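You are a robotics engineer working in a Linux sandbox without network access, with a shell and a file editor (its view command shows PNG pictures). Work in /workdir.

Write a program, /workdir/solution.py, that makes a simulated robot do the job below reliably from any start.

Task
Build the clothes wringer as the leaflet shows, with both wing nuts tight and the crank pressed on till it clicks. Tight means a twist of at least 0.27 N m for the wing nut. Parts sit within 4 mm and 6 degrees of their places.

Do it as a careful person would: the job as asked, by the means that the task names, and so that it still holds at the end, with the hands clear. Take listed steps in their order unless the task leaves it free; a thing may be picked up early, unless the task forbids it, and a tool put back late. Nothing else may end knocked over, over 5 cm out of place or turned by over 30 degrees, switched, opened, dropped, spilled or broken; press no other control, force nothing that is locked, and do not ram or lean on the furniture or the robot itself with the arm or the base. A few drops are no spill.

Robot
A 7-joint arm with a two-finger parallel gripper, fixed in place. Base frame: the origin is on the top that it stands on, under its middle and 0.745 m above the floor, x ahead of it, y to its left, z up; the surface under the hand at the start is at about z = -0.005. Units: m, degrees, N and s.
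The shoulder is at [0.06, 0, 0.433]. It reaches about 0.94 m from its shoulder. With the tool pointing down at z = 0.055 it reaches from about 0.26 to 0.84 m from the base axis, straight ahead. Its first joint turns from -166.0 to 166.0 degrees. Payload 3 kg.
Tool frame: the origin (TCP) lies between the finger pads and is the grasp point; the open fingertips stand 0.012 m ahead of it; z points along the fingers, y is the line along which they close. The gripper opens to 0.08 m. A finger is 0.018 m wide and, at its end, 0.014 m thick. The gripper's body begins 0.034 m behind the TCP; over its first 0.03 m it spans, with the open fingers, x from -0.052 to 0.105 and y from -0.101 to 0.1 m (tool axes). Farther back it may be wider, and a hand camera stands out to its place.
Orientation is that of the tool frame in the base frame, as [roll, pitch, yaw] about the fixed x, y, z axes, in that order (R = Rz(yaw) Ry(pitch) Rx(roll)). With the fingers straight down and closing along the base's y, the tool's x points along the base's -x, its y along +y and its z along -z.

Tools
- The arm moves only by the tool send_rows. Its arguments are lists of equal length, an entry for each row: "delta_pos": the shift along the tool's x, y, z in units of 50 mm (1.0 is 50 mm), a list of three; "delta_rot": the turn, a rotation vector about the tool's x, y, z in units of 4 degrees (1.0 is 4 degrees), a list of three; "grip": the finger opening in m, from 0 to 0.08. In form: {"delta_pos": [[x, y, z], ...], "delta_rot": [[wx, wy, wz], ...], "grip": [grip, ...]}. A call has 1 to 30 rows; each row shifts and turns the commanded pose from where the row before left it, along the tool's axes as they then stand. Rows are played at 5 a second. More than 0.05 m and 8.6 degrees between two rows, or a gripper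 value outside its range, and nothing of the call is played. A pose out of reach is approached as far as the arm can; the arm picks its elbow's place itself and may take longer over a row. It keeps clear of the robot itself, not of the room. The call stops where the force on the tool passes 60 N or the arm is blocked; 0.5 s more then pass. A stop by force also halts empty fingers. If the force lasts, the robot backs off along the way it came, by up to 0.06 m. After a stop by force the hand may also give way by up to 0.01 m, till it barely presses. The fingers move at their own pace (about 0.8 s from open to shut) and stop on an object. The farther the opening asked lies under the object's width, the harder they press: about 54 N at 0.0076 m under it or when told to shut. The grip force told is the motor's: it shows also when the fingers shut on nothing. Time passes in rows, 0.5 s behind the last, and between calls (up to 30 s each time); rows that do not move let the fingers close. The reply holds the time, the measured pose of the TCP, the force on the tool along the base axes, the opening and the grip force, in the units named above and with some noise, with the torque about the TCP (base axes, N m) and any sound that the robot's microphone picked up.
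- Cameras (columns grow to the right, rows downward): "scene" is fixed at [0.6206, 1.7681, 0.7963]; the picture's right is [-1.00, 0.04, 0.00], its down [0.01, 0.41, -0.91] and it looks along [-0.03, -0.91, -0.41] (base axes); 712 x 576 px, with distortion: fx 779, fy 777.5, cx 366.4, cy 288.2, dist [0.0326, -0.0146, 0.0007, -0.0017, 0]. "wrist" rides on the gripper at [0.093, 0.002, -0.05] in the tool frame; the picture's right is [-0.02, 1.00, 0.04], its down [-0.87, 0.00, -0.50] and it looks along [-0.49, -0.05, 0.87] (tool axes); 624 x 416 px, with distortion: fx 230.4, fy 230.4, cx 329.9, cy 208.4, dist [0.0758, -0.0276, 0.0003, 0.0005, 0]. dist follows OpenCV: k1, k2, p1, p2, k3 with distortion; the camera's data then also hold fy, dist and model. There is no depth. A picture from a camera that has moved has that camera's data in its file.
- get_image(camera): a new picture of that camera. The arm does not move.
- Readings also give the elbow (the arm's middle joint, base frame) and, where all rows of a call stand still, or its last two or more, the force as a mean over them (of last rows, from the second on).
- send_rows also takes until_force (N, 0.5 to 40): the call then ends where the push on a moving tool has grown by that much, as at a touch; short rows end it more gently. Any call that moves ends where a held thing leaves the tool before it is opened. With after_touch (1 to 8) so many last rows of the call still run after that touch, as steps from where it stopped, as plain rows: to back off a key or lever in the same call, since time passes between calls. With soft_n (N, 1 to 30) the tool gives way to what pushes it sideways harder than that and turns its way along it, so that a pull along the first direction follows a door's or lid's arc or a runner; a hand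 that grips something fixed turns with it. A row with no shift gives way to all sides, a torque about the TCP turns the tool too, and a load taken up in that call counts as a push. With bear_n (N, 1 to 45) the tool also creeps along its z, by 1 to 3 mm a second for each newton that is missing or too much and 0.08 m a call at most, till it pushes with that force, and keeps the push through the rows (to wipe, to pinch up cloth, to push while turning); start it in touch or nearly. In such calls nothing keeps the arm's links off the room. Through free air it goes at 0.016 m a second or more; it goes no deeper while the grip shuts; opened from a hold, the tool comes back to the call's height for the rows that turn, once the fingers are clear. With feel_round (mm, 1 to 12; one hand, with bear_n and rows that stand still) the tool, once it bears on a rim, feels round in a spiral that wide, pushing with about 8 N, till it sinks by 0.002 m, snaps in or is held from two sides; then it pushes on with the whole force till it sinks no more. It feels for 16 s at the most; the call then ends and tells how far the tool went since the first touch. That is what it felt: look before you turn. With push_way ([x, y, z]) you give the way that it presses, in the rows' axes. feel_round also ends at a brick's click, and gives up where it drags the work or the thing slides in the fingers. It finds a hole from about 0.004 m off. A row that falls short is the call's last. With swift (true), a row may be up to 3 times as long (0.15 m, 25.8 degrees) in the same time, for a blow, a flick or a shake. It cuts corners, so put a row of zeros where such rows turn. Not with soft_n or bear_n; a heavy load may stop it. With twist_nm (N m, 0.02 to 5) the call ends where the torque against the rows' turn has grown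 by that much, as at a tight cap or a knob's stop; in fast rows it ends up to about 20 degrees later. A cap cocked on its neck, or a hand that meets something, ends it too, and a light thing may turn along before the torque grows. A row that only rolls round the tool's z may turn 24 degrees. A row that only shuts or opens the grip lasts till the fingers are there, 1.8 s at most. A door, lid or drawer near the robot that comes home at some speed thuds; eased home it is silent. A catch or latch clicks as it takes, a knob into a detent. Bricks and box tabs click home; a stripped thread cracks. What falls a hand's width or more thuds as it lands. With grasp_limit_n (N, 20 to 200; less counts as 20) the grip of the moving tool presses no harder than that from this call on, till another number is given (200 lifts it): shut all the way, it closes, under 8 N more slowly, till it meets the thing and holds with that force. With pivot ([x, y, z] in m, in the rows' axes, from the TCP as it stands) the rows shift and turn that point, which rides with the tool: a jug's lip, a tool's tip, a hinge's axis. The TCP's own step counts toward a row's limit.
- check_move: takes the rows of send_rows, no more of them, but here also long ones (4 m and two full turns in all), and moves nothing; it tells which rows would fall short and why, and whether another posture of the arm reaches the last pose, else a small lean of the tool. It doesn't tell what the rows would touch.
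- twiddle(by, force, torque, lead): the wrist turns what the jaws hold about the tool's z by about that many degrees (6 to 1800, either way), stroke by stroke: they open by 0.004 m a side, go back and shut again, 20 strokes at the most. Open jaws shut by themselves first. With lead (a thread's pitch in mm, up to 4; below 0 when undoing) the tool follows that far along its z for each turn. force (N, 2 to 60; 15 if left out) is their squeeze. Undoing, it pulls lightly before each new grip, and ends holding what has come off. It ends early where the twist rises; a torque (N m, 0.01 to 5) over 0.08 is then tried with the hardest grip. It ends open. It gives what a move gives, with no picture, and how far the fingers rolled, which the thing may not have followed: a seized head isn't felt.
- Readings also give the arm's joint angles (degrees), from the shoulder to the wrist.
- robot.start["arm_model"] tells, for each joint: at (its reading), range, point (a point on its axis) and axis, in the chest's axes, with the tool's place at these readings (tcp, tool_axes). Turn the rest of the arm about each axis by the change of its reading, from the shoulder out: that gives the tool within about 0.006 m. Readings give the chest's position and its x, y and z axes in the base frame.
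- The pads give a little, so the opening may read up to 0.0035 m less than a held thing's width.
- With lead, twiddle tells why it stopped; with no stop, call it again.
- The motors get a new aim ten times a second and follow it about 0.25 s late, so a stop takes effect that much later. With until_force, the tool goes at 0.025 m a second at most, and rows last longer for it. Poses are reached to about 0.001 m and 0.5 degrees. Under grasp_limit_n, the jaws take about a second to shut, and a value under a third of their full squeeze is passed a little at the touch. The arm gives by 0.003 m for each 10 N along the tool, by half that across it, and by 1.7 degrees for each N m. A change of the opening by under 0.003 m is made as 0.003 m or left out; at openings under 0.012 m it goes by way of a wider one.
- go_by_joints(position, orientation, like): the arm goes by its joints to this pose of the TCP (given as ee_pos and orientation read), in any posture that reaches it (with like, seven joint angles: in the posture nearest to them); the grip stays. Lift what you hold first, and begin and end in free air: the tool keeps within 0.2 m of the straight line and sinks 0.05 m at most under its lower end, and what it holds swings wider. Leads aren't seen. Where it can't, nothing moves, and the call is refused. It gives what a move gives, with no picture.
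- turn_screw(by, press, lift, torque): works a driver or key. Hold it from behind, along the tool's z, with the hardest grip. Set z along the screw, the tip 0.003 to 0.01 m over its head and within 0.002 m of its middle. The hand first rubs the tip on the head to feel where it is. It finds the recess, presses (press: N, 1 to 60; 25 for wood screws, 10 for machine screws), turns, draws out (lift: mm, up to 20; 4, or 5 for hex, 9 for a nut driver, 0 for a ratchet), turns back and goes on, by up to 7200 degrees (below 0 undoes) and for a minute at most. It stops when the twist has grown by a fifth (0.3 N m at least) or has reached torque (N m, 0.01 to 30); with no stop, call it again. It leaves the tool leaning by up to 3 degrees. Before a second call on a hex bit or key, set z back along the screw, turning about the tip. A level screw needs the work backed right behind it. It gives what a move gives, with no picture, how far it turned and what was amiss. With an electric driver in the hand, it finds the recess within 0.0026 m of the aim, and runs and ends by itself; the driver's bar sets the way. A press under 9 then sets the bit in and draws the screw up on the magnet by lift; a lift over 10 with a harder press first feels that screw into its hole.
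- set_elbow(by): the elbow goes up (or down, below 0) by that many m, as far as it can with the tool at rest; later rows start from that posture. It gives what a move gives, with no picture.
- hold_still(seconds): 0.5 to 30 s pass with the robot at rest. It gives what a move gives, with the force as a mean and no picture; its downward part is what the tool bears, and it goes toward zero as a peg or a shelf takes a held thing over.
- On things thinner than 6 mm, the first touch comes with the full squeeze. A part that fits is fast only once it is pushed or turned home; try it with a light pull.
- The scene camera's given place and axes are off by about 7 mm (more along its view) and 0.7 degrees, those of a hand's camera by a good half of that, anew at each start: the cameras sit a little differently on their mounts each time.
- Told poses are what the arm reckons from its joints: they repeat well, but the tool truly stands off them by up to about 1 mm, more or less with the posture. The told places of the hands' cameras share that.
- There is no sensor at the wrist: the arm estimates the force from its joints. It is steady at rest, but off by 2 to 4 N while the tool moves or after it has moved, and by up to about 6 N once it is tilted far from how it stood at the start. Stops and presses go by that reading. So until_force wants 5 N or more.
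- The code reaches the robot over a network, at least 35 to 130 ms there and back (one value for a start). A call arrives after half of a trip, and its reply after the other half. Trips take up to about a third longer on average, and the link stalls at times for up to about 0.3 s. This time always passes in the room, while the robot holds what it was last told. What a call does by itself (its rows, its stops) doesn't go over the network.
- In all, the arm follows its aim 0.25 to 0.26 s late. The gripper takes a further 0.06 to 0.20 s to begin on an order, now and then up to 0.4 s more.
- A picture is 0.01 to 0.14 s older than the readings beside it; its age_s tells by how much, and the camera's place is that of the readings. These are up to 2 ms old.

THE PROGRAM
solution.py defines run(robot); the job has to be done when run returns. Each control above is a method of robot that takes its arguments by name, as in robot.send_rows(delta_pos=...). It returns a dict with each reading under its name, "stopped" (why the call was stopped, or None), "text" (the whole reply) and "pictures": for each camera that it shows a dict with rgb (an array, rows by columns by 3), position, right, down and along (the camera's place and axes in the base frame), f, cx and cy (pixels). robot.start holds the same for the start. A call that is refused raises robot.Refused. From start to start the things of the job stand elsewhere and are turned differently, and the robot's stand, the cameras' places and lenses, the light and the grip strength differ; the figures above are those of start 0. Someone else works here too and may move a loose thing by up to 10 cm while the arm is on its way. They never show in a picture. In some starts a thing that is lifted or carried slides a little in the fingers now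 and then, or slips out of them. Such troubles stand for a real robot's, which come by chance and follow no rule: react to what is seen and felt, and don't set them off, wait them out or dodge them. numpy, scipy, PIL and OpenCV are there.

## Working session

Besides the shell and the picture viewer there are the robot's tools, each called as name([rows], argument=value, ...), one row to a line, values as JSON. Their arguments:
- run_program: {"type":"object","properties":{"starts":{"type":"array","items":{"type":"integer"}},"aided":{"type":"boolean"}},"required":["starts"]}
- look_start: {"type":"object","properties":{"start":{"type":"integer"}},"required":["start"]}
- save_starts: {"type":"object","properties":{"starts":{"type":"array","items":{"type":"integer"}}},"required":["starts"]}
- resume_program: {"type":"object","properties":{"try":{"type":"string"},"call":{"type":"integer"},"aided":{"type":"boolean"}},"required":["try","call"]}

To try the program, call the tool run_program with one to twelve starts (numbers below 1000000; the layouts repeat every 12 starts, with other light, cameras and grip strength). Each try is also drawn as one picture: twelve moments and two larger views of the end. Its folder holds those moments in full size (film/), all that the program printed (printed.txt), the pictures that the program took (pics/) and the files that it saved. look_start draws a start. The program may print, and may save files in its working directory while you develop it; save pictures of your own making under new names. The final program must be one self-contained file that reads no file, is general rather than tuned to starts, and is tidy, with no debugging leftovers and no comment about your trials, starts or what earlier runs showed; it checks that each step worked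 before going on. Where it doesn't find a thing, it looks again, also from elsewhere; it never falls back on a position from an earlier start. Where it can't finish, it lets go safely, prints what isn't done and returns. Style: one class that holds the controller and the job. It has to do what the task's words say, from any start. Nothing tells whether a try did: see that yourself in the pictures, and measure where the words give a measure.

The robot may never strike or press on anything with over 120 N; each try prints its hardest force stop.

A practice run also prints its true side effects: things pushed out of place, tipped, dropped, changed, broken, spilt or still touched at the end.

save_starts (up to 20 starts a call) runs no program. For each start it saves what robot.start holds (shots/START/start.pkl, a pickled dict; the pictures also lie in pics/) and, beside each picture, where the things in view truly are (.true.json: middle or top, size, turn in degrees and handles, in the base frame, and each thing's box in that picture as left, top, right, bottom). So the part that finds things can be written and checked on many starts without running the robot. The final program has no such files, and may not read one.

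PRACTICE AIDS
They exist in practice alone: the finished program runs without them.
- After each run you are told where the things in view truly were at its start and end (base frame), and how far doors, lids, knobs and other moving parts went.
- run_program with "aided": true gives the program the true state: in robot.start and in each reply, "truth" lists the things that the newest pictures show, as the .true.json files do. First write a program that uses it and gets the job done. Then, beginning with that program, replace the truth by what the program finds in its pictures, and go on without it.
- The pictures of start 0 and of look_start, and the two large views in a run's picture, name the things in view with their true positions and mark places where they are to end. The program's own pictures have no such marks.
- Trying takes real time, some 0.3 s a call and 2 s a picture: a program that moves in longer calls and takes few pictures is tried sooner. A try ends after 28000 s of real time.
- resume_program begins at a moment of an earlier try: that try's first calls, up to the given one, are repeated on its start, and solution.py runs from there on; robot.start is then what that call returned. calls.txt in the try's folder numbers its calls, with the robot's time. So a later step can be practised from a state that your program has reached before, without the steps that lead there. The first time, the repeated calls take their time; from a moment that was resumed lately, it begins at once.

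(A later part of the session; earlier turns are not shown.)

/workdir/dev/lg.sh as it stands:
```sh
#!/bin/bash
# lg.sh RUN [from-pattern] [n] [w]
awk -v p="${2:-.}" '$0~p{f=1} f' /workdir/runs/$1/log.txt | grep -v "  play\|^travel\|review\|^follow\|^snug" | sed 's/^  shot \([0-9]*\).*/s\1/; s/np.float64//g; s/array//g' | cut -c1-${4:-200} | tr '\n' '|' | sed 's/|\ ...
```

```bash
cd /workdir && for k in 90 94; do echo "#### $k"; bash dev/lg.sh 047_start$k "CHECK 12 " 200 200 | awk '/CHECK/{n++} n<2' | grep -v "^hold\|^took" | tail -42; done
```

```text
#### 90
plan nut moves 2 cost 21.9 at [286.4 -68.1   7.2] up [ 0.3 -0.9 -0. ] l20 h202 > l53 h287 drop 0 w38 G[ 2.5 -8.3 16.2] |s15|s16
inspect nut 0.83 (0.6, 0.9, 0.0) moved [-0.4  0.4  0.1] 0.9 
plan nut moves 1 cost 6.6 at [327.7 -81.9  -0.5] up [0. 0. 1.] l8 h273 > l8 h270 drop 0 w39 G[ 0.  -0.3 21.4] |s18|s19
inspect nut 0.83 (0.66, 0.68, 0.0) moved [-0.7  0.3  0.1] 2.7 
READY nut 25
INJECT [295, -91, 123]
SOUND 55 ['heard: thud']
DROPPED nut 0.0 0.0375|s20|s21|s22|s23
SEEK nut 4 [((0.71), ([292.6, -92.4,  -0.4]))]
plan nut moves 1 cost 6.9 at [292.6 -92.4  -0.4] up [-0. -0.  1.] l8 h327 > l8 h180 drop 0 w15 G[ 0.8  0.  14.1] |s24|s25
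inspect nut 0.78 (0.61, 0.66, 0.0) moved [-0.3 -0.1  0.1] 0.6 
READY nut 20
INJECT [253, -103, 86]
DROPPED nut 0.0 0.0145|s26|s27|s28|s29
SEEK nut 4 [((0.35), ([ 245.8, -103.1,    4.1]))]|s30|s31|s32|s33|s34|s35|s36|s37|s38|s39|s40|s41|s42
SEEK nut 13 []
NO PLAN nut|s43|s44|s45|s46|s47|s48|s49|s50|s51|s52|s53|s54|s55
SEEK nut 13 [((0.36), ([259.1, -97.7,   7.2])), ((0.32), ([613. , -15.7,  -2.1]))]
plan nut moves 3 cost 36.9 at [259.1 -97.7   7.2] up [-0.3  0.9 -0. ] l45 h352 > l45 h202 drop 0 w38 G[-2.6  8.6 16.1] |s56|s57
inspect nut 0.31 (0.19, 0.57, 0.1) moved [-0.3 -0.6  0. ] 7.5 
plan nut moves 1 cost 2.3 at [259.  -97.    7.2] up [-0.3  0.9  0. ] l20 h273 > l20 h281 drop 0 w22 G[ 0.3  7.5 10. ] PINCH|s58|s59
inspect nut 0.23 (0.14, 0.42, 0.07) moved [-0.8  0.7 -0. ] 1.1 
wider 0.66
plan nut moves 2 cost 15.6 at [251.  -96.3   0.1] up [ 0.2 -0.1  1. ] l28 h233 > l38 h290 drop 0 w38 G[ 2.5 -8.2 22.2] |s60|s61
inspect nut 0.73 (0.38, 0.66, 0.02) moved [1.8 2.4 0.1] 13.7 
plan nut moves 1 cost 4.6 at [250.9 -99.3   0.2] up [ 0.4 -0.2  0.9] l20 h273 > l47 h274 drop 0 w18 G[ 0.3 -1.6 16.3] PINCH|s62|s63
inspect nut 0.77 (0.54, 0.61, 0.0) moved [-0.5  2.2  3.3] 14.8 
plan nut moves 1 cost 6.3 at [ 252.5 -100.9    3.4] up [ 0.6 -0.3  0.8] l20 h288 > l20 h287 drop 0 w16 G[ 4.1 -1.6 11.3] PINCH|s64|s65
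inspect nut 0.75 (0.59, 0.58, 0.0) moved [-0.2  0.1  0.9] 1.3 
EXAMINE nut 3
inspect nut 0.78 (0.43, 0.7, 0.0) moved [-0.1 -0.3 -0.4] 4.7 
plan nut moves 1 cost 6.2 at [349.4 -47.5   4.2] up [ 0.6 -0.3  0.7] l20 h318 > l20 h269 drop 0 w19 G[ 4.3 -1.6 11.1] PINCH|s69|s70
inspect nut 0.8 (0.6, 0.81, 0.0) moved [0. 0. 0.] 0.0 
EXAMINE nut 3
inspect nut 0.78 (0.53, 0.76, 0.0) moved [ 0.6  0.4 -0.4] 0.5 
plan nut moves 1 cost 6.2 at [ 241.5 -108.9    4.3] up [ 0.6 -0.3  0.7] l20 h243 > l20 h288 drop 0 w16 G[ 4.1 -1.7 11.3] PINCH|s74|s75
inspect nut 0.8 (0.58, 0.75, 0.0) moved [-0.5  0.1  1.3] 1.7 
EXAMINE nut 3
inspect nut 0.78 (0.48, 0.71, 0.0) moved [-0.6  0.6 -0.6] 5.9 
plan nut moves 1 cost 6.3 at [350.4 -48.1   4.2] up [ 0.6 -0.3  0.7] l20 h318 > l20 h268 drop 0 w19 G[ 4.3 -1.7 11.1] PINCH|s79|s80
inspect nut 0.8 (0.57, 0.8, 0.0) moved [-0.6 -0.  -0.1] 2.0 
FAILED cap nut
#### 94
INJECT [259, -75, 129]
DROPPED nut 0.0 0.0139|s43|s44|s45|s46
SEEK nut 4 [((0.77), ([254.2, -55.3,   7.1]))]
plan nut moves 3 cost 33.6 at [254.2 -55.3   7.1] up [-0.3 -0.9  0. ] l2 h65 > l2 h359 drop 0 w36 G[-1.9 -6.3 17.8] |s47|s48
inspect nut 0.74 (0.55, 0.72, 0.0) moved [-0.3  0.1 -0. ] 0.3 
plan nut moves 2 cost 19.5 at [ 326.5 -178.1    6.8] up [0.3 0.9 0. ] l52 h360 > l21 h63 drop 0 w36 G[ 2.5  8.4 21.6] |s50|s51
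LOST washer
inspect nut 0.89 (0.65, 0.97, 0.0) moved [ 0.5 -0.2  0.1] 0.1 |s52|s53|s54|s55
SEEK washer 4 [((0.73), ([ 379.4, -163.9,    7.5])), ((0.72), ([ 379.4, -163.9,    7.5])), ((0.71), ([ 379.4, -163.9,    7.5]))]
plan nut moves 2 cost 19.5 at [ 326.  -178.4    7. ] up [-0.3 -0.9  0. ] l52 h0 > l21 h63 drop 0 w36 G[-2.5 -8.4 21.6] |s56|s57
LOST washer
inspect nut 0.87 (0.63, 0.97, 0.0) moved [ 0.  -0.1 -0. ] 0.2 |s58|s59|s60|s61
SEEK washer 4 [((0.72), ([ 379.4, -163.8,    7.5])), ((0.72), ([ 379.4, -163.8,    7.5])), ((0.36), ([ 379.7, -169.8,   -2.1]))]
plan nut moves 2 cost 19.5 at [ 326.  -178.3    7. ] up [0.3 0.9 0. ] l52 h360 > l21 h63 drop 0 w36 G[ 2.5  8.4 21.6] |s62|s63
LOST washer
inspect nut 0.88 (0.64, 0.97, 0.0) moved [-0.2 -0.   0. ] 0.0 |s64|s65|s66|s67
SEEK washer 4 [((0.73), ([ 379.3, -163.7,    7.5])), ((0.72), ([ 379.3, -163.7,    7.5]))]
plan nut moves 2 cost 19.5 at [ 326.1 -178.1    7. ] up [-0.3 -0.9  0. ] l52 h360 > l21 h63 drop 0 w36 G[-2.5 -8.4 21.6] |s68|s69
LOST washer
inspect nut 0.88 (0.64, 0.96, 0.0) moved [-0.1  0.3  0. ] 0.3 |s70|s71|s72|s73
SEEK washer 4 [((0.72), ([ 379.3, -163.9,    7.5])), ((0.71), ([ 379.3, -163.8,    7.5]))]
plan nut moves 2 cost 19.5 at [ 326.3 -178.3    7. ] up [0.3 0.9 0. ] l52 h0 > l21 h63 drop 0 w36 G[ 2.5  8.4 21.6] |s74|s75
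LOST washer
inspect nut 0.88 (0.64, 0.96, 0.0) moved [ 0.1 -0.1 -0. ] 0.3 |s76|s77|s78|s79
SEEK washer 4 [((0.72), ([ 379.3, -163.8,    7.5])), ((0.72), ([ 379.3, -163.8,    7.5]))]
plan nut moves 2 cost 19.5 at [ 326.2 -178.2    7. ] up [-0.3 -0.9  0. ] l52 h360 > l21 h63 drop 0 w36 G[-2.5 -8.4 21.6] |s80|s81
LOST washer
inspect nut 0.91 (0.62, 0.96, 0.0) moved [-0.4 -0.  -1.6] 6.0 |s82|s83|s84|s85
SEEK washer 4 [((0.72), ([ 379.2, -164. ,    7.5])), ((0.72), ([ 379.2, -164. ,    7.5])), ((0.72), ([ 379.2, -164. ,    7.5]))]
plan nut moves 1 cost 7.6 at [ 326.4 -177.9    5.4] up [-0.2 -1.   0.1] l20 h347 > l25 h289 drop 0 w36 G[ -2.7 -10.8  18.8] PINCH|s86|s87
inspect nut 0.81 (0.57, 0.93, 0.0) moved [ 0.6 -0.1  1.6] 6.1 
TAKE FAILED|s88|s89|s90
EXAMINE nut 3
inspect nut 0.73 (0.54, 0.76, 0.0) moved [ 2.1 -3.6  0.1] 0.2 
plan nut moves 2 cost 20.6 at [ 321.9 -177.5    7.1] up [ 0.3  0.9 -0. ] l45 h360 > l28 h33 drop 0 w36 G[ 2.6  8.8 20.2] |s91|s92
LOST washer
inspect nut 0.88 (0.65, 0.95, 0.0) moved [-0.4  0.3 -0.1] 0.2 |s93|s94|s95|s96
SEEK washer 4 [((0.71), ([ 379.2, -163.8,    7.6])), ((0.71), ([ 379.2, -163.8,    7.6])), ((0.51), ([ 194.6, -107. ,   -2.8]))]
plan nut moves 2 cost 20.6 at [ 322.3 -177.4    7. ] up [-0.3 -0.9  0. ] l45 h0 > l28 h33 drop 0 w36 G[-2.6 -8.8 20.2] |s97|s98
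inspect nut 0.85 (0.61, 0.96, 0.0) moved [ 0.  0. -0.] 0.2 
DROPPED nut 0.0 0.0347|s99
FAILED cap nut
```

```bash
cd /workdir && for k in 95; do echo "#### $k"; bash dev/lg.sh 047_start$k "CHECK 12 " 200 200 | awk '/CHECK/{n++} n<2' | grep -v "^hold" | tail -42; done
```

```text
#### 95
SEEK nut 4 [((0.74), ([ 251.4, -137.2,   12.4]))]|s46|s47|s48
EXAMINE nut 3
inspect nut 0.79 (0.58, 0.79, 0.0) moved [-0.2  0.1 -0.4] 1.0 
plan nut moves 1 cost 5.8 at [ 251.6 -137.2   12. ] up [-0.  -0.8 -0.5] l0 h65 > l0 h62 drop 0 w36 G[ 2.6 -5.   7. ] PINCH|s49|s50
inspect nut 0.8 (0.55, 0.87, 0.0) moved [-0.2 -0.   0.2] 0.7 
took nut width 35.5 35.2 [ 0.1  0.4 -0.5] 29.9|s51|s52|s53
EXAMINE nut 3
inspect nut 0.79 (0.55, 0.87, 0.0) moved [-0.3 -0.2 -0.1] 0.5 
plan nut moves 1 cost 7.4 at [ 308.6 -182.    12.2] up [-0.  -0.8 -0.6] l0 h95 > l0 h275 drop 0 w28 G[ 1.3 -5.5  7.8] PINCH|s54|s55
inspect nut 0.82 (0.57, 0.9, 0.0) moved [-0.3  0.1 -0.5] 0.3 
took nut width 27.9 16.8 [-0.2 -0.2  0.1] 29.5|s56|s57|s58
EXAMINE nut 3
inspect nut 0.78 (0.09, 0.54, 0.19) moved [ 3.8 -4.4 -0.2] 13.6 
plan nut moves 1 cost 7.7 at [277.4  25.9  12.1] up [-0.  -0.8 -0.6] l0 h305 > l0 h227 drop 0 w24 G[-0.3 -4.7  6.6] PINCH|s59|s60
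inspect nut 0.8 (0.56, 0.9, 0.0) moved [ 0.1 -0.  -0.3] 2.2 
took nut width 24.5 16.8 [ 0.5 -0.4  0.5] 29.6|s61|s62|s63
EXAMINE nut 3
inspect nut 0.82 (0.11, 0.52, 0.24) moved [ 3.2 -5.6 -0.5] 3.7 
plan nut moves 1 cost 7.4 at [ 314.4 -181.8   11.9] up [-0.  -0.8 -0.5] l0 h305 > l0 h303 drop 0 w37 G[-0.3 -4.2  5.9] PINCH|s64|s65
LOST guide
inspect nut 0.82 (0.58, 0.93, 0.0) moved [-0.1 -0.1  0. ] 1.0 |s66|s67|s68|s69
SEEK guide 4 [((0.93), ([254. , -98.9,  -0.4]))]
plan nut moves 1 cost 7.4 at [ 314.4 -181.6   11.9] up [-0.  -0.8 -0.6] l0 h305 > l0 h302 drop 0 w37 G[-0.4 -4.2  5.8] PINCH|s70|s71
inspect nut 0.83 (0.59, 0.94, 0.0) moved [-0.   0.2 -0.3] 1.0 
took nut width 37.2 36.0 [0.1 0.2 0.4] 30.5|s72|s73|s74
EXAMINE nut 3
inspect nut 0.82 (0.56, 0.89, 0.0) moved [ 0.5  0.5 -0.2] 1.0 
plan nut moves 1 cost 8.5 at [280.8  12.   12.1] up [ 0.  -0.8 -0.6] l0 h95 > l0 h321 drop 0 w35 G[-2.6 -5.   7.1] PINCH|s75|s76
inspect nut 0.83 (0.55, 0.92, 0.0) moved [-0.4  0.2 -0. ] 0.3 
took nut width 35.2 35.0 [ 0.1 -0.3 -0.4] 29.8|s77|s78|s79
EXAMINE nut 3
inspect nut 0.77 (0.51, 0.71, 0.0) moved [ 0.5  0.9 -0.1] 0.8 
plan nut moves 1 cost 7.3 at [ 307.2 -177.1   12.2] up [-0.  -0.8 -0.6] l38 h335 > l10 h66 drop 0 w37 G[  1.  -12.8  13.6] PINCH|s80|s81
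inspect nut 0.84 (0.6, 0.94, 0.0) moved [-0.1  0.1  0.2] 0.9 
took nut width 36.5 0.0 [0.4 0.2 2. ] 23.6
TAKE FAILED|s82|s83|s84
EXAMINE nut 3
inspect nut 0.15 (0.05, 0.35, 0.19) moved [ 2.5 -3.1 -1. ] 10.9 
wider 0.73
plan nut moves 4 cost 53.2 at [ 299.5 -180.6    6.6] up [ 0.3  0.9 -0. ] l2 h42 > l2 h317 drop 0 w36 G[ 1.9  6.3 17.7] |s85|s86
inspect nut 0.8 (0.57, 0.92, 0.0) moved [-0.1  0.3 -0. ] 0.8 
FAILED cap nut
```

```bash
cd /workdir && cat src/b_tkinds.py
```

```text
def kit(scale, hand):
    """The kinds of part. rests: which way is down, in the part's axes, and the turn after which it looks the same.

    A washer or a large part lies as its first rest tells, unless it has fallen.
    """
    upright, on_side, still = (-EZ, 180), (EX, 180), (-EZ, 1)
    table = {
        "pan": (1, "blue", pan_shape(), [upright, (EZ, 180), (EY, 360), (EX, 360)]),
        "top roller": (1, "red", roller_shape(118.2), [on_side]),
        "bar": (1, "brown", bar_shape(), [upright, (EY, 360), (unit([0, 0.61, 0.79]), 360)]),
        "drive roller": (1, "pale", roller_shape(DRIVE_END), [(EX, 360)]),
        "shelf": (1, "wood", shelf_shape(), [upright, (EY, 180)]),
        "fork": (2, "red", fork_shape(), [upright, (EX, 360), (EY, 360), (EZ, 180)]),
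        "guide": (2, "yellow", tube_shape(10.43, 3.9, 22.8), [still, on_side]),
        "crank": (1, "black and brown", crank_shape(), [(unit([0.21, 0, -1]), 360), (EY, 360), (-EY, 360)]),
        "nut": (2, "brass", nut_shape(), [upright] + [(unit([x, 1, 0]), 360) for x in (0, 0.33, -0.33)]),
        "block": (2, "black", block_shape(), [upright, (EX, 360), (EY, 360)]),
        "washer": (2, "steel and pale", tube_shape(10.6, 3.9, 3.0), [still, on_side]),
        "spring": (2, "steel", tube_shape(7.1, 4.9, 20.7), [still, on_side])}
    kinds = {}
    for name, (count, colour, shape, rests) in table.items():
        large = np.ptp(np.vstack(shape[0]), axis=0).max() > 100
        s = solid(*shape, step=4 if large else 2, scale=scale)
        clear = [grasp for grasp in grasps(name, scale)
                 if all(gap(piece, (s, np.eye(4)), MM) > 0.8 * MM for piece in hand(grasp.G, grasp.width + 12 * MM))]
        kinds[name] = Record(name=name, count=count, colour=colour, large=large, tube=rests[0] is still, solid=s,
                             rests=rests[:1] if large or name == "washer" else rests, falls=rests, grasps=clear,
                             hunts=0)
    coils = [(circle(6.2, z), side * EZ) for z in (6, 10.3, 14.7) for side in SIDES]
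    kinds["spring"].solid.pattern = solid([rod(6.2, 2, 18.7)], coils, step=2, scale=scale)
    thin = kinds["washer"].solid
    thin.left = thin.right = np.sign(thin.points - thin.middle) * EZ
    return kinds


def grasps(name, scale):
    """The ways to hold a kind of part.

    G is the tool's pose in the part's axes as the fingers close, and H once the part is lifted. fits: it may go into
    its seat so. firm: it sits in the fingers just so. grounded: the fingertips go down till they touch the table.
    """
    found = []

    def add(centre, closing, approach, width, depths, pitches, cost=0.0, roll=0.0, squares=False, **traits):
        base = pose(np.array([cross(closing, approach), closing, approach]).T, np.array(centre) * scale * MM)
        for rank, depth in enumerate(depths):
            for pitch in pitches:
                G, H = (base @ turn(EX, r) @ turn(EY, pitch) @ at_mm(0, 0, -depth)
                        for r in (roll, 0 if squares else roll))
                found.append(Record(G=G, H=H, width=width * scale * MM, cost=cost + 0.4 * rank,
                                    **{"fits": True, "firm": True, "grounded": False, **traits}))

    def add_by_tips(point, under, closing, down, width, leans, cost, **traits):
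        """Grasps in which the pads close on a given point with their lowest corners so far under it."""
        for lean in leans:
            tipped, level = turn(closing, lean)[:3, :3], cross(down, closing)
            lowest = point + under * (down + (level / np.tan(np.radians(2 * lean)) if lean else 0))
            corner = 8.7 / scale * np.sign(lean) * (tipped @ level)
            add(lowest - corner, closing, tipped @ down, width, [12], [0], cost, fits=False, grounded=True, **traits)

    steep, slanted = (0, 8, -8, 16, -16, 24, -24, 31, -31), (38, -38, 45, -45, 52, -52, 60, -60)
    across = (75, -75, 90, -90, 110, -110)
    if name == "pan":
        for x in (0, 16, -16, 24, -24, 32, -32):
            add((x, 0, 15), EY, -EZ, 53.6, [6.5], steep[:3], abs(x) / 50)
        add((0, 0, 6), EY, EZ, 53.6, [6.5], steep, 2, fits=False)
        for side in SIDES:
            add((74, 0, 10.4), side * EY, -EZ, 53.6, [8], slanted + (135, -135, 149, -149), 2, fits=False)
            add((0, -20, 10.4), side * EZ, EY, 20.8, [3], steep[:5], 2, fits=False)
    elif "roller" in name:
        for z in (0, 14, -14, 26, -26):
            for side in SIDES:
                add((0, 0, z), side * EY, EX, 2 * ROLLER_RADIUS, [3], steep, abs(z) / 50)
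    elif name == "fork":
        for y in (0, 11, -11):
            add((0, y, 54), EX, -EZ, 23.6, [4, 7], steep, abs(y) / 40)
        add((0, 0, 48), EX, -EZ, 23.6, [4], slanted, 0.5)
        add((0, 0, 48), EY, -EZ, 39.6, [4, 6], slanted, 1)
        for closing, width in ((EX, 23.6), (EY, 39.6)):
            add((0, 0, 30), closing, -EZ, width, [5], across, 1, fits=False)
            add((0, 0, 12), closing, -EZ, width, [4], (128, -128, 135, -135, 142, -142, 180), 1, fits=False)
    elif name == "block":
        for y in (0, 6, -6, 11, -11):
            add((0, y, 9), EX, -EZ, 23.6, [5, 8], steep if y else steep + slanted, abs(y) / 40)
        add((0, 0, 8), EY, -EZ, 39.6, [5, 7], steep + slanted, 3)
        for closing, width in ((EX, 23.6), (EY, 39.6)):
            add((0, 0, 7), closing, -EZ, width, [6], across + (135, -135, 160, -160), 1, fits=False)
    elif name in ("spring", "guide"):
        width, depths = (15, [4, 7, 10, 12]) if name == "spring" else (20.9, [3, 7.5, 10])
        add((0, 0, 14), EY, -EZ, width, depths, steep + slanted)
        add((0, 0, 11), EY, -EZ, width, [7], across[:4], 1, fits=False)
        add((0, 0, 11), EZ, EX, 20.7 if name == "spring" else 22.8, [7], steep[:1], 3, fits=False)
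    elif name == "washer":
        add((0, 0, 1.5), EY, -EZ, 21.2, [8, 9.5], steep[:3])
        add((0, 0, 1.5), EY, -EZ, 21.2, [12.5], steep[:1], 2, grounded=True)
        add_by_tips(EZ * 3, 1.5, EY, -EZ, 21.2, (10, -10, 20, -20, 30, -30), 3)
    elif name == "bar":
        for x in (0, 18, -18, 34, -34):
            add((x, 0, 22), EY, -EZ, 16.2, [6.5, 9], steep, abs(x) / 25)
            for roll in (10, -10):
                add((x, 0, 22), EY, -EZ, 17.2, [9, 11, 13], steep, 2.5 + abs(x) / 25, roll, True, fits=False)
            for roll in (14, -14, 20, -20, 25, -25):
                _, closing, up = turn(EX, roll)[:3, :3].T
                edge = np.array([x, -27.6 * np.sign(roll), 17.5 * abs(closing[2]) / scale + 0.7])
                reach = (np.array([x, 8.1 * np.sign(roll), 26.5]) - edge) @ closing
                add_by_tips(edge + closing * reach / 2, 0, closing, -up, abs(reach), (0, 12, -12, 24, -24),
                            abs(roll) / 3, firm=False)
        for side in SIDES:
            for roll in (0, 18, -18, 26, -26):
                add((0, -20, 5.7), side * EZ, EY, 11.4 + abs(roll) / 8, [4], steep[:5], 2 + abs(roll) / 10, roll, True,
                    fits=False)
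        for x in (0, 62, -62, 82, -82, 102, -102):
            add((x, 0, 6), EY, -EZ, 55.2, [9, 13], steep[:1] + steep[3:] + slanted[:4], 2 + abs(x) / 25, fits=False)
    elif name == "nut":
        add((0, 0, 8), EY, -EZ, 14.9, [6], steep[:5])
        add((0, 0, 19), EX, -EZ, 37.7, [2], steep[:5], 1)
        for tips in unit([[x, y, 0] for x in SIDES for y in (0, 0.3, -0.3)]):
            for down in (cross(EZ, tips), cross(tips, EZ)):
                add_by_tips(EZ * 18 + down * 4, 1.5, tips, down, 37.7 - 3 * abs(tips[1]), (0, 20, -20) + slanted[:6], 1)
    elif name == "shelf":
        for x in (0, 20, -20, 36, -36):
            for roll in (14, -14, 0):
                add((x, 0, 4.2), EY, -EZ, 35.3 if roll else 34.3, [7.5, 9.5], steep[:5], abs(x) / 25, roll)
        for x in (0, 35, -35, 58, -58, 78, -78):
            add_by_tips(np.array([x, 0, 5.7]), 4.2, EY, -EZ, 34.3, (0, 15, -15, 30, -30, 45, -45), 2 + abs(x) / 25)
            for side in SIDES:
                add((x, -11, 4.2), side * EZ, EY, 8.4, [4], steep[:5], 1 + abs(x) / 25, fits=False)
    elif name == "crank":
        for side in SIDES:
            add((0, 0, 12), side * EY, -EZ, 19.4, [3, 6], (24, 31, 38, 45, 52, -24, -31, -38, -45, -52))
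            for closing in (EX, EY):
                add((37, 0, 50), side * closing, -EZ, 16.7, [4, 8], (0, 16, -16) + slanted + across, 1, fits=False)
            for up in SIDES:
                add((3, 0, 9.45), side * EZ, up * EY, 18.9, [4], (0, 16, -16), 2, fits=False)
    return found


def pinches(s, T):
    """Ways to pinch a part from above however it lies, deepest first. It may turn between the pads."""
    points, found = apply(T, s.points), []
    flat = np.ptp(points[:, 2]) < 6 * MM
    for heading in range(0, 360, 15):
        for aside in (0, 5, -5):
            over = shift(points.mean(0)) @ turn(EZ, heading) @ turn(EY, 180) @ at_mm(aside, 0, 0)
            x, y, _ = apply(inverse(over), points).T
            low, high = (end(y[np.abs(x) < 10 * MM]) for end in (np.min, np.max))
            beside = [x[beyond] for beyond in (y < low - MM, y > high + MM) if beyond.any()]
            wedged = any(sides.min() < 0 < sides.max() for sides in beside)
            if high - low > 0.066 or wedged:
                continue
            middle = inverse(T) @ over @ shift(EY * (low + high) / 2)
            found += [Record(G=(G := middle @ turn(EY, pitch) @ at_mm(0, 0, -depth)), H=G, width=high - low,
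                             cost=(depth / 7) ** 3 + abs(aside) / 5 + len(beside) + (abs(pitch) > 40),
                             fits=False, firm=False, grounded=flat and depth > 10)
                      for pitch in (0, 20, -20, 38, -38, 50, -50) for depth in (5, 7.5, 10, 12.5)]
    return sorted(found, key=lambda grasp: grasp.cost)


def lookalikes(kind, T):
    """The poses in which a part looks as it does at T; a round one that lies is turned with its x about down."""
    if not kind.tube and "roller" not in kind.name:
        return [T] if kind.name == "crank" else [T, T @ turn(EZ, 180)]
    flip = about(kind.solid.middle, turn(EX, 180))
    if abs(T[2, 2]) > 0.7:
        return [(T if T[2, 2] > 0 else T @ flip) @ turn(EZ, a) for a in range(0, 360, 15)]
    T = T @ turn(EZ, np.degrees(np.arctan2(-T[2, 1], -T[2, 0])))
    ends = [T] if kind.name == "drive roller" else [T, T @ flip]
    return [P @ turn(EZ, a) for P in ends for a in (0, 10, -10, 20, -20)]


def unspun(kind, T, like):
    """The pose T, but for a round part without the turn about its own axis that sets it apart from the other pose."""
    if not kind.tube and "roller" not in kind.name:
        return T
    return pose(swing(like[:3, 2], T[:3, 2])[:3, :3] @ like[:3, :3], T[:3, 3])


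def backward(T):
    """The way up for the tool at T that keeps to the plane of the pads."""
    return unit(EZ - T[:3, 1] * T[2, 1])


def outward(T):
    """The way along the pads that leads away from the robot's plinth, for a tool that stands beside it; else zero."""
    way = unit(T[:3, 3] * [1, 1, 0]) * (np.abs(T[:2, 3]).max() < 0.25)
    return way - T[:3, 1] * (T[:3, 1] @ way)


def backed(T, length):
    """The tool's pose on the way to or from a grasp, so far above it."""
    return shift(backward(T) * length + outward(T) * max(0, length - 14 * MM)) @ T
```

```bash
cd /workdir && cat src/f_see.py
```

```text
    # ------------------------------------------------------------ finding things

    def spot(self, x, y, z):
        """A pose in the axes that the frame had at first, from mm at the kit's nominal size."""
        return self.site @ shift(np.array([x, y, z]) * self.scale * MM)

    def set_scene(self, frame):
        """Builds the solids of the kit and of all that stands round the frame."""
        self.frame = self.site = frame
        self.kinds = kit(self.scale, self.hand)
        self.stand = (solid(*frame_shape(), step=4, scale=self.scale), frame)
        self.rests = (solid(*rests_shape(), step=4, scale=self.scale), frame)
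        self.board = (solid([box(*BOARD_X, *BOARD_Y, -40, BOARD_TOP)], step=50, scale=self.scale), frame)
        self.table = (solid([box(-900, 900, -900, 900, -90, TABLE_TOP)], step=900, scale=self.scale), frame)
        self.fixed = [self.table, self.board, self.stand, self.rests, (solid(*robot_shape(0), step=15), np.eye(4)),
                      (solid(*backdrop_shape(), step=15), frame)]
        self.ground = [self.board, self.rests]
        self.keep_out = (solid(*robot_shape(18), step=15), np.eye(4))
        self.floors = frame[2, 3] + np.array([TABLE_TOP, BOARD_TOP, BATTEN_TOP]) * self.scale * MM

    def approach_frame(self, attempt):
        """Goes over the frame, as the scene camera or, failing that, a look round shows it; gives a view from there."""
        def over(place):
            heading = np.degrees(np.arctan2(place[1], place[0])) - 90
            self.move(raised(self.aim, LOOKOUT - self.aim[2, 3]),
                      shift(np.r_[place[:2], LOOKOUT]) @ turn(EZ, heading) @ at_mm(-70, 0, 0) @ turn(EY, 170), rest=1)
            return self.picture()

        if attempt:
            view = over(0.55 * turn(EZ, 120 - 40 * attempt)[:3, 0])
        else:
            view = make_view(self.robot.start["pictures"]["scene"])
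        frame = sight_frame(view)
        return None if frame is None else over(frame[:3, 3])

    def find_frame(self, attempt):
        """Finds the frame, and with it the kit's size and the true seat of the hand's camera; gives the views taken."""
        views = [self.approach_frame(attempt)]
        rough = views[0] and sight_frame(views[0])
        if rough is None:
            return None
        self.scale = 1.0
        self.set_scene(raised(rough, 5 * MM - rough[2, 3]))
        views += self.look_from(SURVEY)
        frame, self.scale, self.lens = calibrate(views[:7], rough, 1.0, np.eye(4), (12, 9, 7, 5, 4, 3, 2, 1.5))
        frame, self.scale, self.lens = calibrate(views, frame, self.scale, self.lens, (1.5, 1, 0.7, 0.6, 0.6))
        self.set_scene(frame)
        for view in views:
            self.balance(view)
        log("frame", self.frame[:3, 3] / MM, self.scale, self.lens[:3, 3] / MM, support(*self.stand, views[:7]))  # DEV
        return views if support(*self.stand, views[:7]) > 0.25 else None

    def pushed_frame(self, views, reach=0.012, turns=(0,)):
        """The frame's new pose if the pictures show that it has been pushed, else None."""
        s, others = self.stand[0], self.scenery()[1:]
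        rough = max((best_shift(s, self.frame @ turn(EZ, a), views, grid(reach, 0.003), 2, others, 120) for a in turns),
                    key=lambda f: f[0])[1]
        fits = [refine(s, T, views, (4, 3, 2, 1.3, 0.9, 0.6), others, LEVEL) for T in (self.frame, rough)]
        score, T = max(((support(s, T, views, others), T) for T in fits), key=lambda f: f[0])
        moved = np.linalg.norm(apply(T, s.corners) - apply(self.frame, s.corners), axis=1).max()
        log("follow", len(views), round(support(*self.stand, views, others), 2), round(score, 2), (T - self.frame)[:3, 3] @ self.frame[:3, :3] / MM, round(turn_between(T, self.frame), 2))  # DEV
        return T if moved > MM and score > max(0.3, 1.15 * support(*self.stand, views, others)) else None

    def follow_frame(self):
        """Looks where the frame now stands; all that is fitted to it has gone along."""
        self.grip = 0.08
        views = self.look_round(self.frame[:3, 3], 240, 3)
        T = self.pushed_frame(views, 0.11, range(-24, 25, 3)) if len(views) > 1 else None
        if T is not None:
            log("FRAME MOVED")  # DEV
            for thing in self.steps + [part for part in self.parts if part.seat]:
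                thing.T = T @ inverse(self.frame) @ thing.T
            self.frame = T
            self.fixed[2] = self.stand = (self.stand[0], T)

    def look_from(self, stances):
        """Pictures from those of the stances that the arm can take."""
        return [self.picture() for stance in stances if self.travel(self.stance(*stance))]

    def balance(self, view):
        """Notes where the view shows the hand and the board, and the board's colour in it."""
        view.blind = blind_spot(view, self.body, view.tool)
        view.free = ~(view.blind | covered(view, self.hand(view.tool, view.opening)[1:]))
        if self.site is None:
            return
        x, y = np.meshgrid(np.linspace(*BOARD_X, 80), np.linspace(*BOARD_Y, 30))
        pixels = project(view, apply(self.site, np.stack([x, y, 0 * x], -1) * self.scale * MM))
        rim = np.vstack([pixels[0], pixels[:, -1], pixels[-1, ::-1], pixels[::-1, 0]])
        view.board = cv2.fillPoly(np.zeros(view.free.shape, np.uint8), [np.clip(rim, -1e6, 1e6).astype(np.int32)], 1)
        shown = pixels[in_sight(view, pixels)]
        if len(shown) > 60:
            self.grey = np.log(np.median(sample(view.rgb, shown), axis=0) + 8).astype(np.float32)
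        view.grey = self.grey

    def scenery(self, but=None):
        """All that can hide something: (solid, pose) pairs."""
        return [self.stand] + [(p.kind.solid, self.tool @ self.hold if p is self.held else p.T)
                               for p in self.parts if p is not but and p.T is not None]

    def likely_places(self, kind, views, others, count):
        """The places where the pictures agree most on something of the kind's colour that isn't known yet."""
        x, y = np.meshgrid(np.arange(-600, 620, 4.0), np.arange(-258, 260, 4.0))
        best = np.zeros(x.shape)
        for z in (8, 24) if kind.large else (0, 9, 17):
            points = apply(self.site, np.stack([x, y, 0 * x + z], -1) * MM)
            votes, weights = np.zeros(x.shape), np.full(x.shape, 0.15)
            for view in views:
                pixels = project(view, points)
                nearness = np.minimum(0.22 / np.linalg.norm(points - view.T[:3, 3], axis=2), 1)
                weight = in_sight(view, pixels) * nearness ** 3
                unknown = 1 - sample(covered(view, others).astype(np.uint8), pixels)
                votes += weight * unknown * sample(colour_map(view, kind.colour.split()[0]), pixels) / 255
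                weights += weight * (0.3 + 0.7 * unknown)
            open_table = ((y < 112) | (x > 170)) & (np.linalg.norm(points[..., :2], axis=2) > 0.21)
            near, wide = (ndimage.gaussian_filter((votes / weights) ** 2 * open_table, kind.solid.radius / MM / k,
                                                  mode="constant") for k in (12, 5))
            best = np.maximum(best, near - 0.8 * wide)
        peaks = np.argwhere((best == ndimage.maximum_filter(best, 5)) & (best > max(0.01, 0.15 * best.max())))
        return [points[i, j] for i, j in sorted(peaks, key=lambda p: -best[p[0], p[1]])[:count]]

    def merit(self, kind, T, views, others):
        """How well the edges and the colour in the pictures bear out a part of this kind at pose T.

        A washer that is seen edge on looks like any line, so such pictures don't count.
        """
        s, inside, around = kind.solid, [], []
        views = [view for view in views if kind.name != "washer" or abs(unit((view.T - T)[:3, 3]) @ T[:3, 2]) > 0.25]
        if not views:
            self.terms = ()  # DEV
            return 0.0
        for view in views:
            colour = colour_map(view, kind.colour) * ~covered(view, others)
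            inside.append(colour[silhouette(view, s, T) & view.free])
            around.append(colour[silhouette(view, s, T, 7) & ~silhouette(view, s, T, 3) & view.free])
        fill, spill = (sum(c.sum(dtype=float) for c in cs) / 255 / (sum(map(len, cs)) + 1) for cs in (inside, around))
        self.terms = (round(support(s, T, views, others + self.ground), 2), round(float(fill), 2), round(float(spill), 2))  # DEV
        edges = support(s, T, views, others + self.ground)
        return edges * min(1, (0.7 if kind.large else 0.3) + 2.5 * fill) + 0.25 * (fill - spill)

    def settle(self, kind, T, views, others):
        """Lays a part that is seen nearly flat on the table, the board or a batten exactly so, if that fits as well."""
        s = kind.solid
        down = nearest_rest(kind, T)
        flat, best = about(apply(T, s.middle), swing(down, -EZ)) @ T, (support(s, T, views, others) - 0.05, T)
        for floor, (under, _) in zip(self.floors, (self.table, self.board, self.rests)):
            laid = shift(EZ * (floor - apply(flat, s.corners)[:, 2].min())) @ flat
            if abs(laid[2, 3] - flat[2, 3]) < 7 * MM and angle(down, -EZ) < 25:
                laid = refine(s, laid, views, (2, 1.3, 0.9, 0.6), others, LEVEL)
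                local = apply(inverse(self.site) @ laid, s.points)
                clear = min(distance(thing[0], local).min() for thing in (self.board, self.rests)) > -1.5 * MM
                if clear and distance(under, local).min() < 1.5 * MM:
                    best = max(best, (support(s, laid, views, others), laid), key=lambda found: found[0])
        return best[1]

    def plausible(self, kind, T, others):
        """Whether a loose part can be at pose T: on something, in nothing, and about as it would come to rest."""
        s, middle = kind.solid, apply(T, kind.solid.middle)
        inside = any(distance(other, apply(inverse(P), middle)[None])[0] < 0 for other, P in others + [self.rests])
        nearest = min(gap((s, T), thing, 0.01) for thing in self.fixed[:4] + others)
        afloat = abs(nearest) > (7 if kind.large else 4.5) * MM
        lean = 40 if not kind.large else 33 if len(kind.rests) == 1 else 55
        return not inside and not afloat and angle(nearest_rest(kind, T), -EZ) < lean

    def fit_at(self, kind, place, views, others):
        """The merit and pose of the best fit of a loose part near a place."""
        def worth(T):
            """A large part's outline is much the same either way up, so what its top adds counts extra."""
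            return support(s, T, views, hiding) * (1 + 0.08 * T[2, 2] * kind.large) + self.plausible(kind, T, others)

        s, views, hiding = kind.solid, views_of(place, kind.solid.radius, views), others + self.ground
        if len(views) < 2:
            return 0.0, None
        reach = max(0.009, s.radius * (0.8 if kind.name == "crank" else 0.45))
        floors = self.floors[0] + np.arange(7) * 4.7 * MM
        rough = [T for _, T in rough_poses(kind, place, views[:4], others, reach, floors)]
        fits = [polish(s, rough[:6], views, hiding, worth)]
        if not kind.large:
            fits = [self.settle(kind, T, views, hiding) for T in fits + rough[:3]]
        return max(((self.merit(kind, T, views, others), T) for T in fits if self.plausible(kind, T, others)),
                   key=lambda found: found[0], default=(0.0, None))

    def enough(self, kind):
        """The merit from which on a part counts as found; it is less after each hunt for it over the whole table."""
        return (0.55 if kind.large else 0.43) - 0.07 * min(kind.hunts, 2)

    def search(self, kind, views):
        """Finds the missing parts of a kind anywhere on the table; places that have misled before count less."""
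        def doubt(T):
            middle = apply(T, kind.solid.middle)
            return 0.15 * sum(other is kind and norm(middle - place) < 8 * MM for other, place in self.mirages)

        others, count = self.scenery(), 3 if kind.large else 5 if kind.colour in ("red", "yellow") else 9
        found = [self.fit_at(kind, place, views, others) for place in self.likely_places(kind, views, others, count)]
        found = sorted(((merit - doubt(T), T) for merit, T in found if merit > 0.3), key=lambda f: -f[0])
        self.found = list(found)  # DEV
        for part in self.parts:
            if part.kind is kind and part.T is None and found and found[0][0] > self.enough(kind):
                part.T = found[0][1]
                middle = apply(part.T, kind.solid.middle)
                found = [f for f in found if norm(apply(f[1], kind.solid.middle) - middle) > 13 * MM]

    def look_round(self, place, height, count=4):
        """Pictures of a place from several sides, from that height over it or from as near there as the arm can."""
        def lowest(heading):
            options = (self.stance(x, y - front, z + height + up, heading)
                       for up in range(0, 200, 25) for front in (0, 0.6 * up + 30))
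            return next((T for T in options if self.strain(T) < 8 and self.room(T) >= FREE_AIR), None)

        over = np.r_[unit(place[:2]) * np.clip(norm(place[:2]), 0.42, 0.8), place[2]]
        x, y, z = apply(inverse(self.site), over) / MM
        stances = [T for T in map(lowest, (190, 270, 350, 90, 230, 310)) if T is not None][:count]
        now = self.lean_and_heading(self.aim)[1]
        stances.sort(key=lambda T: self.lean_and_heading(T)[1])
        if stances and now > np.mean([self.lean_and_heading(T)[1] for T in stances]):
            stances.reverse()
        return [self.picture() for T in stances if self.travel(T)]

    def lose(self, part, surely=True):
        """Notes that a part is not where it was thought to be."""
        log("LOST", part.kind.name)  # DEV
        part.near = apply(part.T, part.kind.solid.middle)
        part.T, part.seat, part.felt, part.confirmed = None, None, False, False
        if surely:
            self.mirages.append((part.kind, part.near))

    def lose_fallen(self, part):
        """Notes that a part has left the hand anyhow and may lie on any of its sides."""
        part.kind.rests = part.kind.falls
        part.T, part.near, part.confirmed = None, self.tool[:3, 3], False

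    def review(self, views, but=None):
        """Checks the loose parts that the pictures should show plainly."""
        for part in self.parts:
            if part is not but and not part.seat and part.T is not None:
                s, others = part.kind.solid, self.scenery(part)
                middle = apply(part.T, s.middle)
                points = apply(part.T, s.points[::3])
                plain = [view for view in views_of(middle, s.radius, views, 3)
                         if norm(view.T[:3, 3] - middle) < 0.2 + 3 * s.radius
                         and np.mean(in_sight(view, project(view, points))
                                     & unblocked(view, points, others + self.ground)) > 0.7]
                if plain:  # DEV
                    log("  review", part.kind.name, len(plain), round(self.merit(part.kind, part.T, plain, others), 2))  # DEV
                if (plain and self.merit(part.kind, part.T, plain, others) < SEEN
                        and self.refit(part, part.T, plain)[0] < SEEN):
                    self.lose(part, surely=False)

    def refit(self, part, T, views):
        """The merit and pose of a part that should lie within a few millimetres of T."""
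        kind, others = part.kind, self.scenery(part)
        slack = (np.eye(3), (3, 3, 2, 4, 4, 6))
        freely = refine(kind.solid, T, views, (4, 3, 2, 1.3, 0.9, 0.6), others + self.ground, slack)
        fits = [unspun(kind, self.settle(kind, P, views, others + self.ground), T) for P in (freely, T)]
        return max(((self.merit(kind, P, views, others), P) for P in fits), key=lambda f: f[0])

    def confirm(self, part, T, views):
        """Notes how a part lies that should be at T, by close pictures of it; tells whether they show it."""
        kind, others = part.kind, self.scenery(part)
        score, found = self.refit(part, T, views)
        log("inspect", kind.name, round(score, 2), self.terms, "moved", (found - T)[:3, 3] / MM, round(turn_between(T, found), 1), true_error(self, kind, found))  # DEV
        if score < 0.7:
            wider = self.fit_at(kind, apply(T, kind.solid.middle), views, others)
            if wider[0] > (0.85 * score if part.felt else score + 0.08):
                log("wider", round(wider[0], 2))  # DEV
                score, found = wider
        show(self, views, kind, found)  # DEV
        least = SEEN if part.felt else self.enough(kind)
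        if score < least or support(kind.solid, found, views[-1:], others + self.ground) < SEEN / 2:
            self.lose(part)
            return False
        part.T, part.confirmed = found, True
        return True

    def examine(self, part):
        """Makes sure how a loose part lies, by close looks from several sides."""
        self.grip, middle = 0.08, apply(part.T, part.kind.solid.middle)
        views = self.look_round(middle, 150 if part.kind.large else 80, 3)
        log("EXAMINE", part.kind.name, len(views))  # DEV
        if len(views) > 1:
            self.confirm(part, part.T, views)

    def hunt(self, kind=None):
        """Looks for lost parts round where they last were; for one of the given kind, also all over the table."""
        def seek(views):
            self.review(views)
            for other in self.kinds.values():
                if any(p.kind is other and p.T is None for p in self.parts):
                    self.search(other, views)
                    log("SEEK", other.name, len(views), [(round(f[0], 2), apply(inverse(self.site), f[1][:3, 3]) / MM) for f in self.found[:3]])  # DEV

        for part in self.parts:
            if part.T is None and part.near is not None:
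                self.grip = 0.08
                place, part.near = np.r_[part.near[:2], self.floors[1]], None
                seek(self.look_round(place, 200 if part.kind.large else 125))
        if kind and not self.loose(kind):
            self.grip, kind.hunts = 0.08, kind.hunts + 1
            aside = 35 * turn(EZ, 130 * kind.hunts)[:2, 0]
            seek(self.look_from([(x + aside[0], y + aside[1], *rest) for x, y, *rest in SURVEY]))

    def loose(self, kind):
        """The parts of a kind that have been seen and are not fitted yet."""
        return [part for part in self.parts if part.kind is kind and not part.seat and part.T is not None]
```

```bash
cd /workdir && sec(){ bash dev/lg.sh 047_start$1 "CHECK $2 " 300 ${4:-170} | awk '/CHECK/{n++} n<2' | grep -v "^hold\|^took" | tail -${3:-30}; }; echo "### 89 block"; sec 89 5 32; echo "### 90 block"; sec 90 5 32; echo "### 89 shelf"; sec 89 14 28
```

```text
### 89 block
LOST block|s157|s158|s159|s160
SEEK block 4 [((0.45), ([ 179.5, -145.8,   11.5]))]|s161|s162|s163
EXAMINE block 3
inspect block 0.63 (0.56, 0.29, 0.05) moved [-0.   0.  -0.1] 0.3 TRUE[-0.1  0.7  0.7] tilt 34
plan block moves 1 cost 3.3 at [ 179.6 -145.7   11.4] up [-0.5 -0.3  0.8] l0 h187 > l33 h270 drop 0 w45 G[-0.2  0.5 18.7] PINCH|s164|s165
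inspect block 0.24 (0.55, 0.06, 0.1) moved [0.  0.  0.2] 1.3 TRUE[-0.1  0.4  0.9] tilt 34
LOST block|s166|s167|s168|s169
SEEK block 4 [((0.31), ([ 179.6, -145.9,   11.3]))]|s170|s171|s172|s173|s174|s175|s176|s177|s178|s179|s180|s181|s182
SEEK block 13 [((0.36), ([-288.2,  -96.4,   15.8])), ((0.36), ([-230.4,  -70.5,   11.1])), ((0.36), ([-173.2,   46.2,   11.2]))]|s183|s184|s185
EXAMINE block 3
inspect block 0.21 (0.16, 0.18, 0.08) moved [ 2.6  2.2 -4.7] 12.4 TRUE[-485.    47.2  -11.3] tilt 34
wider 0.43
NO PLAN block
DRAG block None
LOST block|s186|s187|s188|s189
SEEK block 4 [((0.32), ([-307.8, -108.3,   11.1])), ((0.31), ([-232.6,  -22.6,   11. ])), ((0.31), ([-288.6,  -66.6,    8.2]))]|s190|s191|s192|s193|s194|s195|s196|s197|s198|s199|s200|s201
SEEK block 12 [((0.41), ([-158.3,  -11.9,   12.6])), ((0.36), ([-229. ,  -85.7,   11.1])), ((0.35), ([-229.1,    8.3,   11.1]))]|s202|s203|s204
EXAMINE block 3
inspect block 0.16 (0.12, 0.1, 0.03) moved [-1.1 -4.4  7.6] 7.8 TRUE[-320.4  -74.9   20.1] tilt 0
LOST block
NO PLAN block|s205|s206|s207|s208
SEEK block 4 [((0.32), ([-245.1,  -22.7,   11.9])), ((0.31), ([-153.6,    7. ,   11. ]))]|s209|s210|s211
EXAMINE block 3
inspect block 0.3 (0.21, 0.34, 0.13) moved [-3.  -1.5 -0.8] 5.1 TRUE[-394.1  -86.    -0.2] tilt 0
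LOST block
NO PLAN block|s212|s213|s214|s215
SEEK block 4 [((0.37), ([-230.9,  -81.5,   11.7])), ((0.34), ([-287.1,  -82.9,   12.2])), ((0.32), ([-288.7,  -57. ,   13.8]))]|s216|s217|s218
EXAMINE block 3
inspect block 0.28 (0.2, 0.39, 0.17) moved [ 3.1  2.6 -0.7] 3.9 TRUE[-403.  -152.4   -0.3] tilt 0
LOST block
NO PLAN block|s219|s220
FAILED cap block
### 90 block
inspect block 0.28 (0.14, 0.33, 0.03) moved [-0.8 -3.9 -4.1] 17.5 TRUE[-430.3  203.2  -17.2] tilt 0
LOST block
NO PLAN block|s145|s146|s147|s148
SEEK block 4 [((0.39), ([-242.4,  -95.5,   12.2])), ((0.39), ([-242.3,  -78. ,   11.8]))]|s149|s150|s151
EXAMINE block 3
inspect block 0.34 (0.23, 0.44, 0.2) moved [-1.2 -0.1 -0.8] 6.4 TRUE[-505.7   71.4  -19. ] tilt 0
LOST block
NO PLAN block|s152|s153|s154|s155
SEEK block 4 [((0.4), ([-241.9, -104.2,   11.2])), ((0.33), ([-259.8,  -31.3,   18.5]))]|s156|s157|s158
EXAMINE block 3
inspect block 0.36 (0.17, 0.47, 0.18) moved [-1.  -0.2 -1.9] 6.3 TRUE[-505.5   62.7  -21.2] tilt 0
LOST block
NO PLAN block|s159|s160|s161|s162
SEEK block 4 [((0.4), ([-342.1,  -57. ,   10.6]))]|s163|s164|s165
EXAMINE block 3
inspect block 0.24 (0.24, 0.23, 0.09) moved [2.2 1.5 0.9] 15.8 TRUE[-606.9  102.9  -17.3] tilt 0
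LOST block
NO PLAN block|s166|s167|s168|s169
SEEK block 4 [((0.31), ([-235.5,  -83.8,   23.4]))]|s170|s171|s172|s173|s174|s175|s176|s177|s178|s179|s180|s181|s182
SEEK block 13 [((0.33), ([-327.9, -100.5,   11.4])), ((0.3), ([-237.6,    3.4,   32. ]))]|s183|s184|s185
EXAMINE block 3
inspect block 0.31 (0.18, 0.34, 0.07) moved [0.8 1.  1.3] 10.9 TRUE[-591.7   60.7  -17.9] tilt 0
plan block moves 3 cost 41.7 at [-328.  -101.8   12.7] up [-1.   0.1 -0.2] l11 h198 > l20 h213 drop 0 w41 G[-5.6  0.   5.1] |s186|s187
inspect block 0.3 (0.12, 0.77, 0.26) moved [ 2.1  2.  -0.4] 8.1 TRUE[-591.7   57.   -19.5] tilt 0
plan block moves 1 cost 3.4 at [-328.7 -104.6   12.4] up [-1.   0.1 -0.3] l0 h198 > l16 h74 drop 0 w43 G[-5.9  0.8  3.3] PINCH|s188|s189
inspect block 0.32 (0.18, 0.76, 0.19) moved [-1.6  2.4 -0.9] 16.5 TRUE[-589.6   56.2  -17.3] tilt 0
plan block moves 3 cost 40.5 at [-326.  -105.7   11.4] up [ 1. -0. -0.] l0 h22 > l0 h33 drop 0 w41 G[6.  0.  7.2] |s190|s191
inspect block 0.29 (0.09, 0.17, 0.01) moved [ 4.8 -2.5 10.3] 9.9 TRUE[-595.1   56.1   -8.7] tilt 0
plan block moves 1 cost 9.7 at [-331.4 -106.4   21.7] up [ 1.  -0.1 -0.1] l20 h18 > l29 h260 drop 0 w42 G[10.3 -0.8 -0.8] PINCH|s192|s193
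inspect block 0.27 (0.33, 0.16, 0.01) moved [ 1.4 -0.6 -2.2] 9.4 TRUE[-596.7   55.8   -9.2] tilt 0
LOST block|s194|s195|s196
FAILED cap block
### 89 shelf
READY shelf 20
INJECT [101, -141, 103]
DROPPED shelf 0.0 0.0333|s95|s96|s97|s98
SEEK shelf 4 [((0.82), ([ 167.5, -153.2,    9.3]))]|s99|s100|s101
EXAMINE shelf 3
inspect shelf 0.84 (0.65, 0.91, 0.18) moved [ 0.1  0.  -0.2] 0.4 TRUE[-0.5 -0.2  0.3] tilt 145
plan fork moves 1 cost 7.1 at [230.5 -86.4  -0.4] up [ 0. -0.  1.] l8 h338 > l8 h262 drop 0 w23 G[ 0.  -0.6 57.1] |s102|s103
inspect fork 0.82 (0.62, 0.81, 0.0) moved [ 0.3 -0.  -0.1] 0.7 TRUE[0.4 0.1 0.9] tilt 0
plan block moves 1 cost 7.6 at [ 261.7 -212.4   -0.5] up [0. 0. 1.] l8 h312 > l8 h232 drop 0 w23 G[ 0.  -0.7 13.8] |s105|s106
inspect block 0.73 (0.58, 0.83, 0.22) moved [-0.3  0.2 -0. ] 0.0 TRUE[-0.2  0.2 -0.4] tilt 0
plan block moves 1 cost 7.0 at [236.  -78.7  -0.5] up [0. 0. 1.] l8 h232 > l8 h262 drop 0 w23 G[ 0.  -1.1 16.8] |s108|s109
LOST block
inspect block 0.61 (0.46, 0.7, 0.09) moved [ 0.3  0.4 -0. ] 0.0 TRUE[-0.  -0.3 -0.4] tilt 0|s110|s111|s112|s113
SEEK block 4 [((0.69), ([160.7,  67. ,  -0.2]))]
plan block moves 1 cost 7.0 at [236.1 -79.2  -0.5] up [-0.  0.  1.] l8 h232 > l8 h262 drop 0 w23 G[ 0.  -1.1 16.8] |s114|s115
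inspect block 0.65 (0.49, 0.7, 0.09) moved [ 0. -0. -0.] 0.3 TRUE[-0.1 -0.3 -0.4] tilt 0
plan block moves 1 cost 7.6 at [ 255.7 -177.    -0.5] up [0. 0. 1.] l8 h262 > l8 h232 drop 0 w23 G[ 0.  -1.1 16.8] |s117|s118
inspect block 0.67 (0.52, 0.8, 0.19) moved [-0.5 -0.2 -0.1] 0.2 TRUE[ 0.   0.4 -0.4] tilt 0
plan block moves 1 cost 7.0 at [236.  -78.7  -0.5] up [0. 0. 1.] l8 h232 > l8 h262 drop 0 w23 G[ 0.  -1.1 16.8] |s120|s121
inspect block 0.62 (0.47, 0.7, 0.08) moved [ 0.3 -0.1  0. ] 0.2 TRUE[-0.4  0.  -0.4] tilt 0
plan block moves 1 cost 7.6 at [ 255.7 -177.    -0.5] up [0. 0. 1.] l8 h262 > l8 h232 drop 0 w23 G[ 0.  -1.1 16.8] |s123|s124
inspect block 0.68 (0.53, 0.81, 0.19) moved [ 0.2  0.2 -0.1] 0.3 TRUE[-0.1 -0.4 -0.4] tilt 0
plan block moves 1 cost 7.0 at [236.  -78.7  -0.5] up [0. 0. 1.] l8 h232 > l8 h262 drop 0 w23 G[ 0.  -1.1 16.8] |s126|s127
inspect block 0.63 (0.48, 0.7, 0.08) moved [-0.2  0.8  0. ] 0.6 TRUE[-0.2  0.5 -0.4] tilt 0
plan block moves 1 cost 7.6 at [ 255.7 -177.    -0.5] up [0. 0. 1.] l8 h262 > l8 h232 drop 0 w23 G[ 0.  -1.1 16.8] |s129|s130
inspect block 0.69 (0.54, 0.8, 0.19) moved [ 0.2  0.6 -0.1] 0.2 TRUE[-0.6  0.  -0.5] tilt 0
plan block moves 1 cost 7.0 at [236.  -78.7  -0.5] up [0. 0. 1.] l8 h232 > l8 h262 drop 0 w23 G[ 0.  -1.1 16.8] 
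FAILED cap shelf
```

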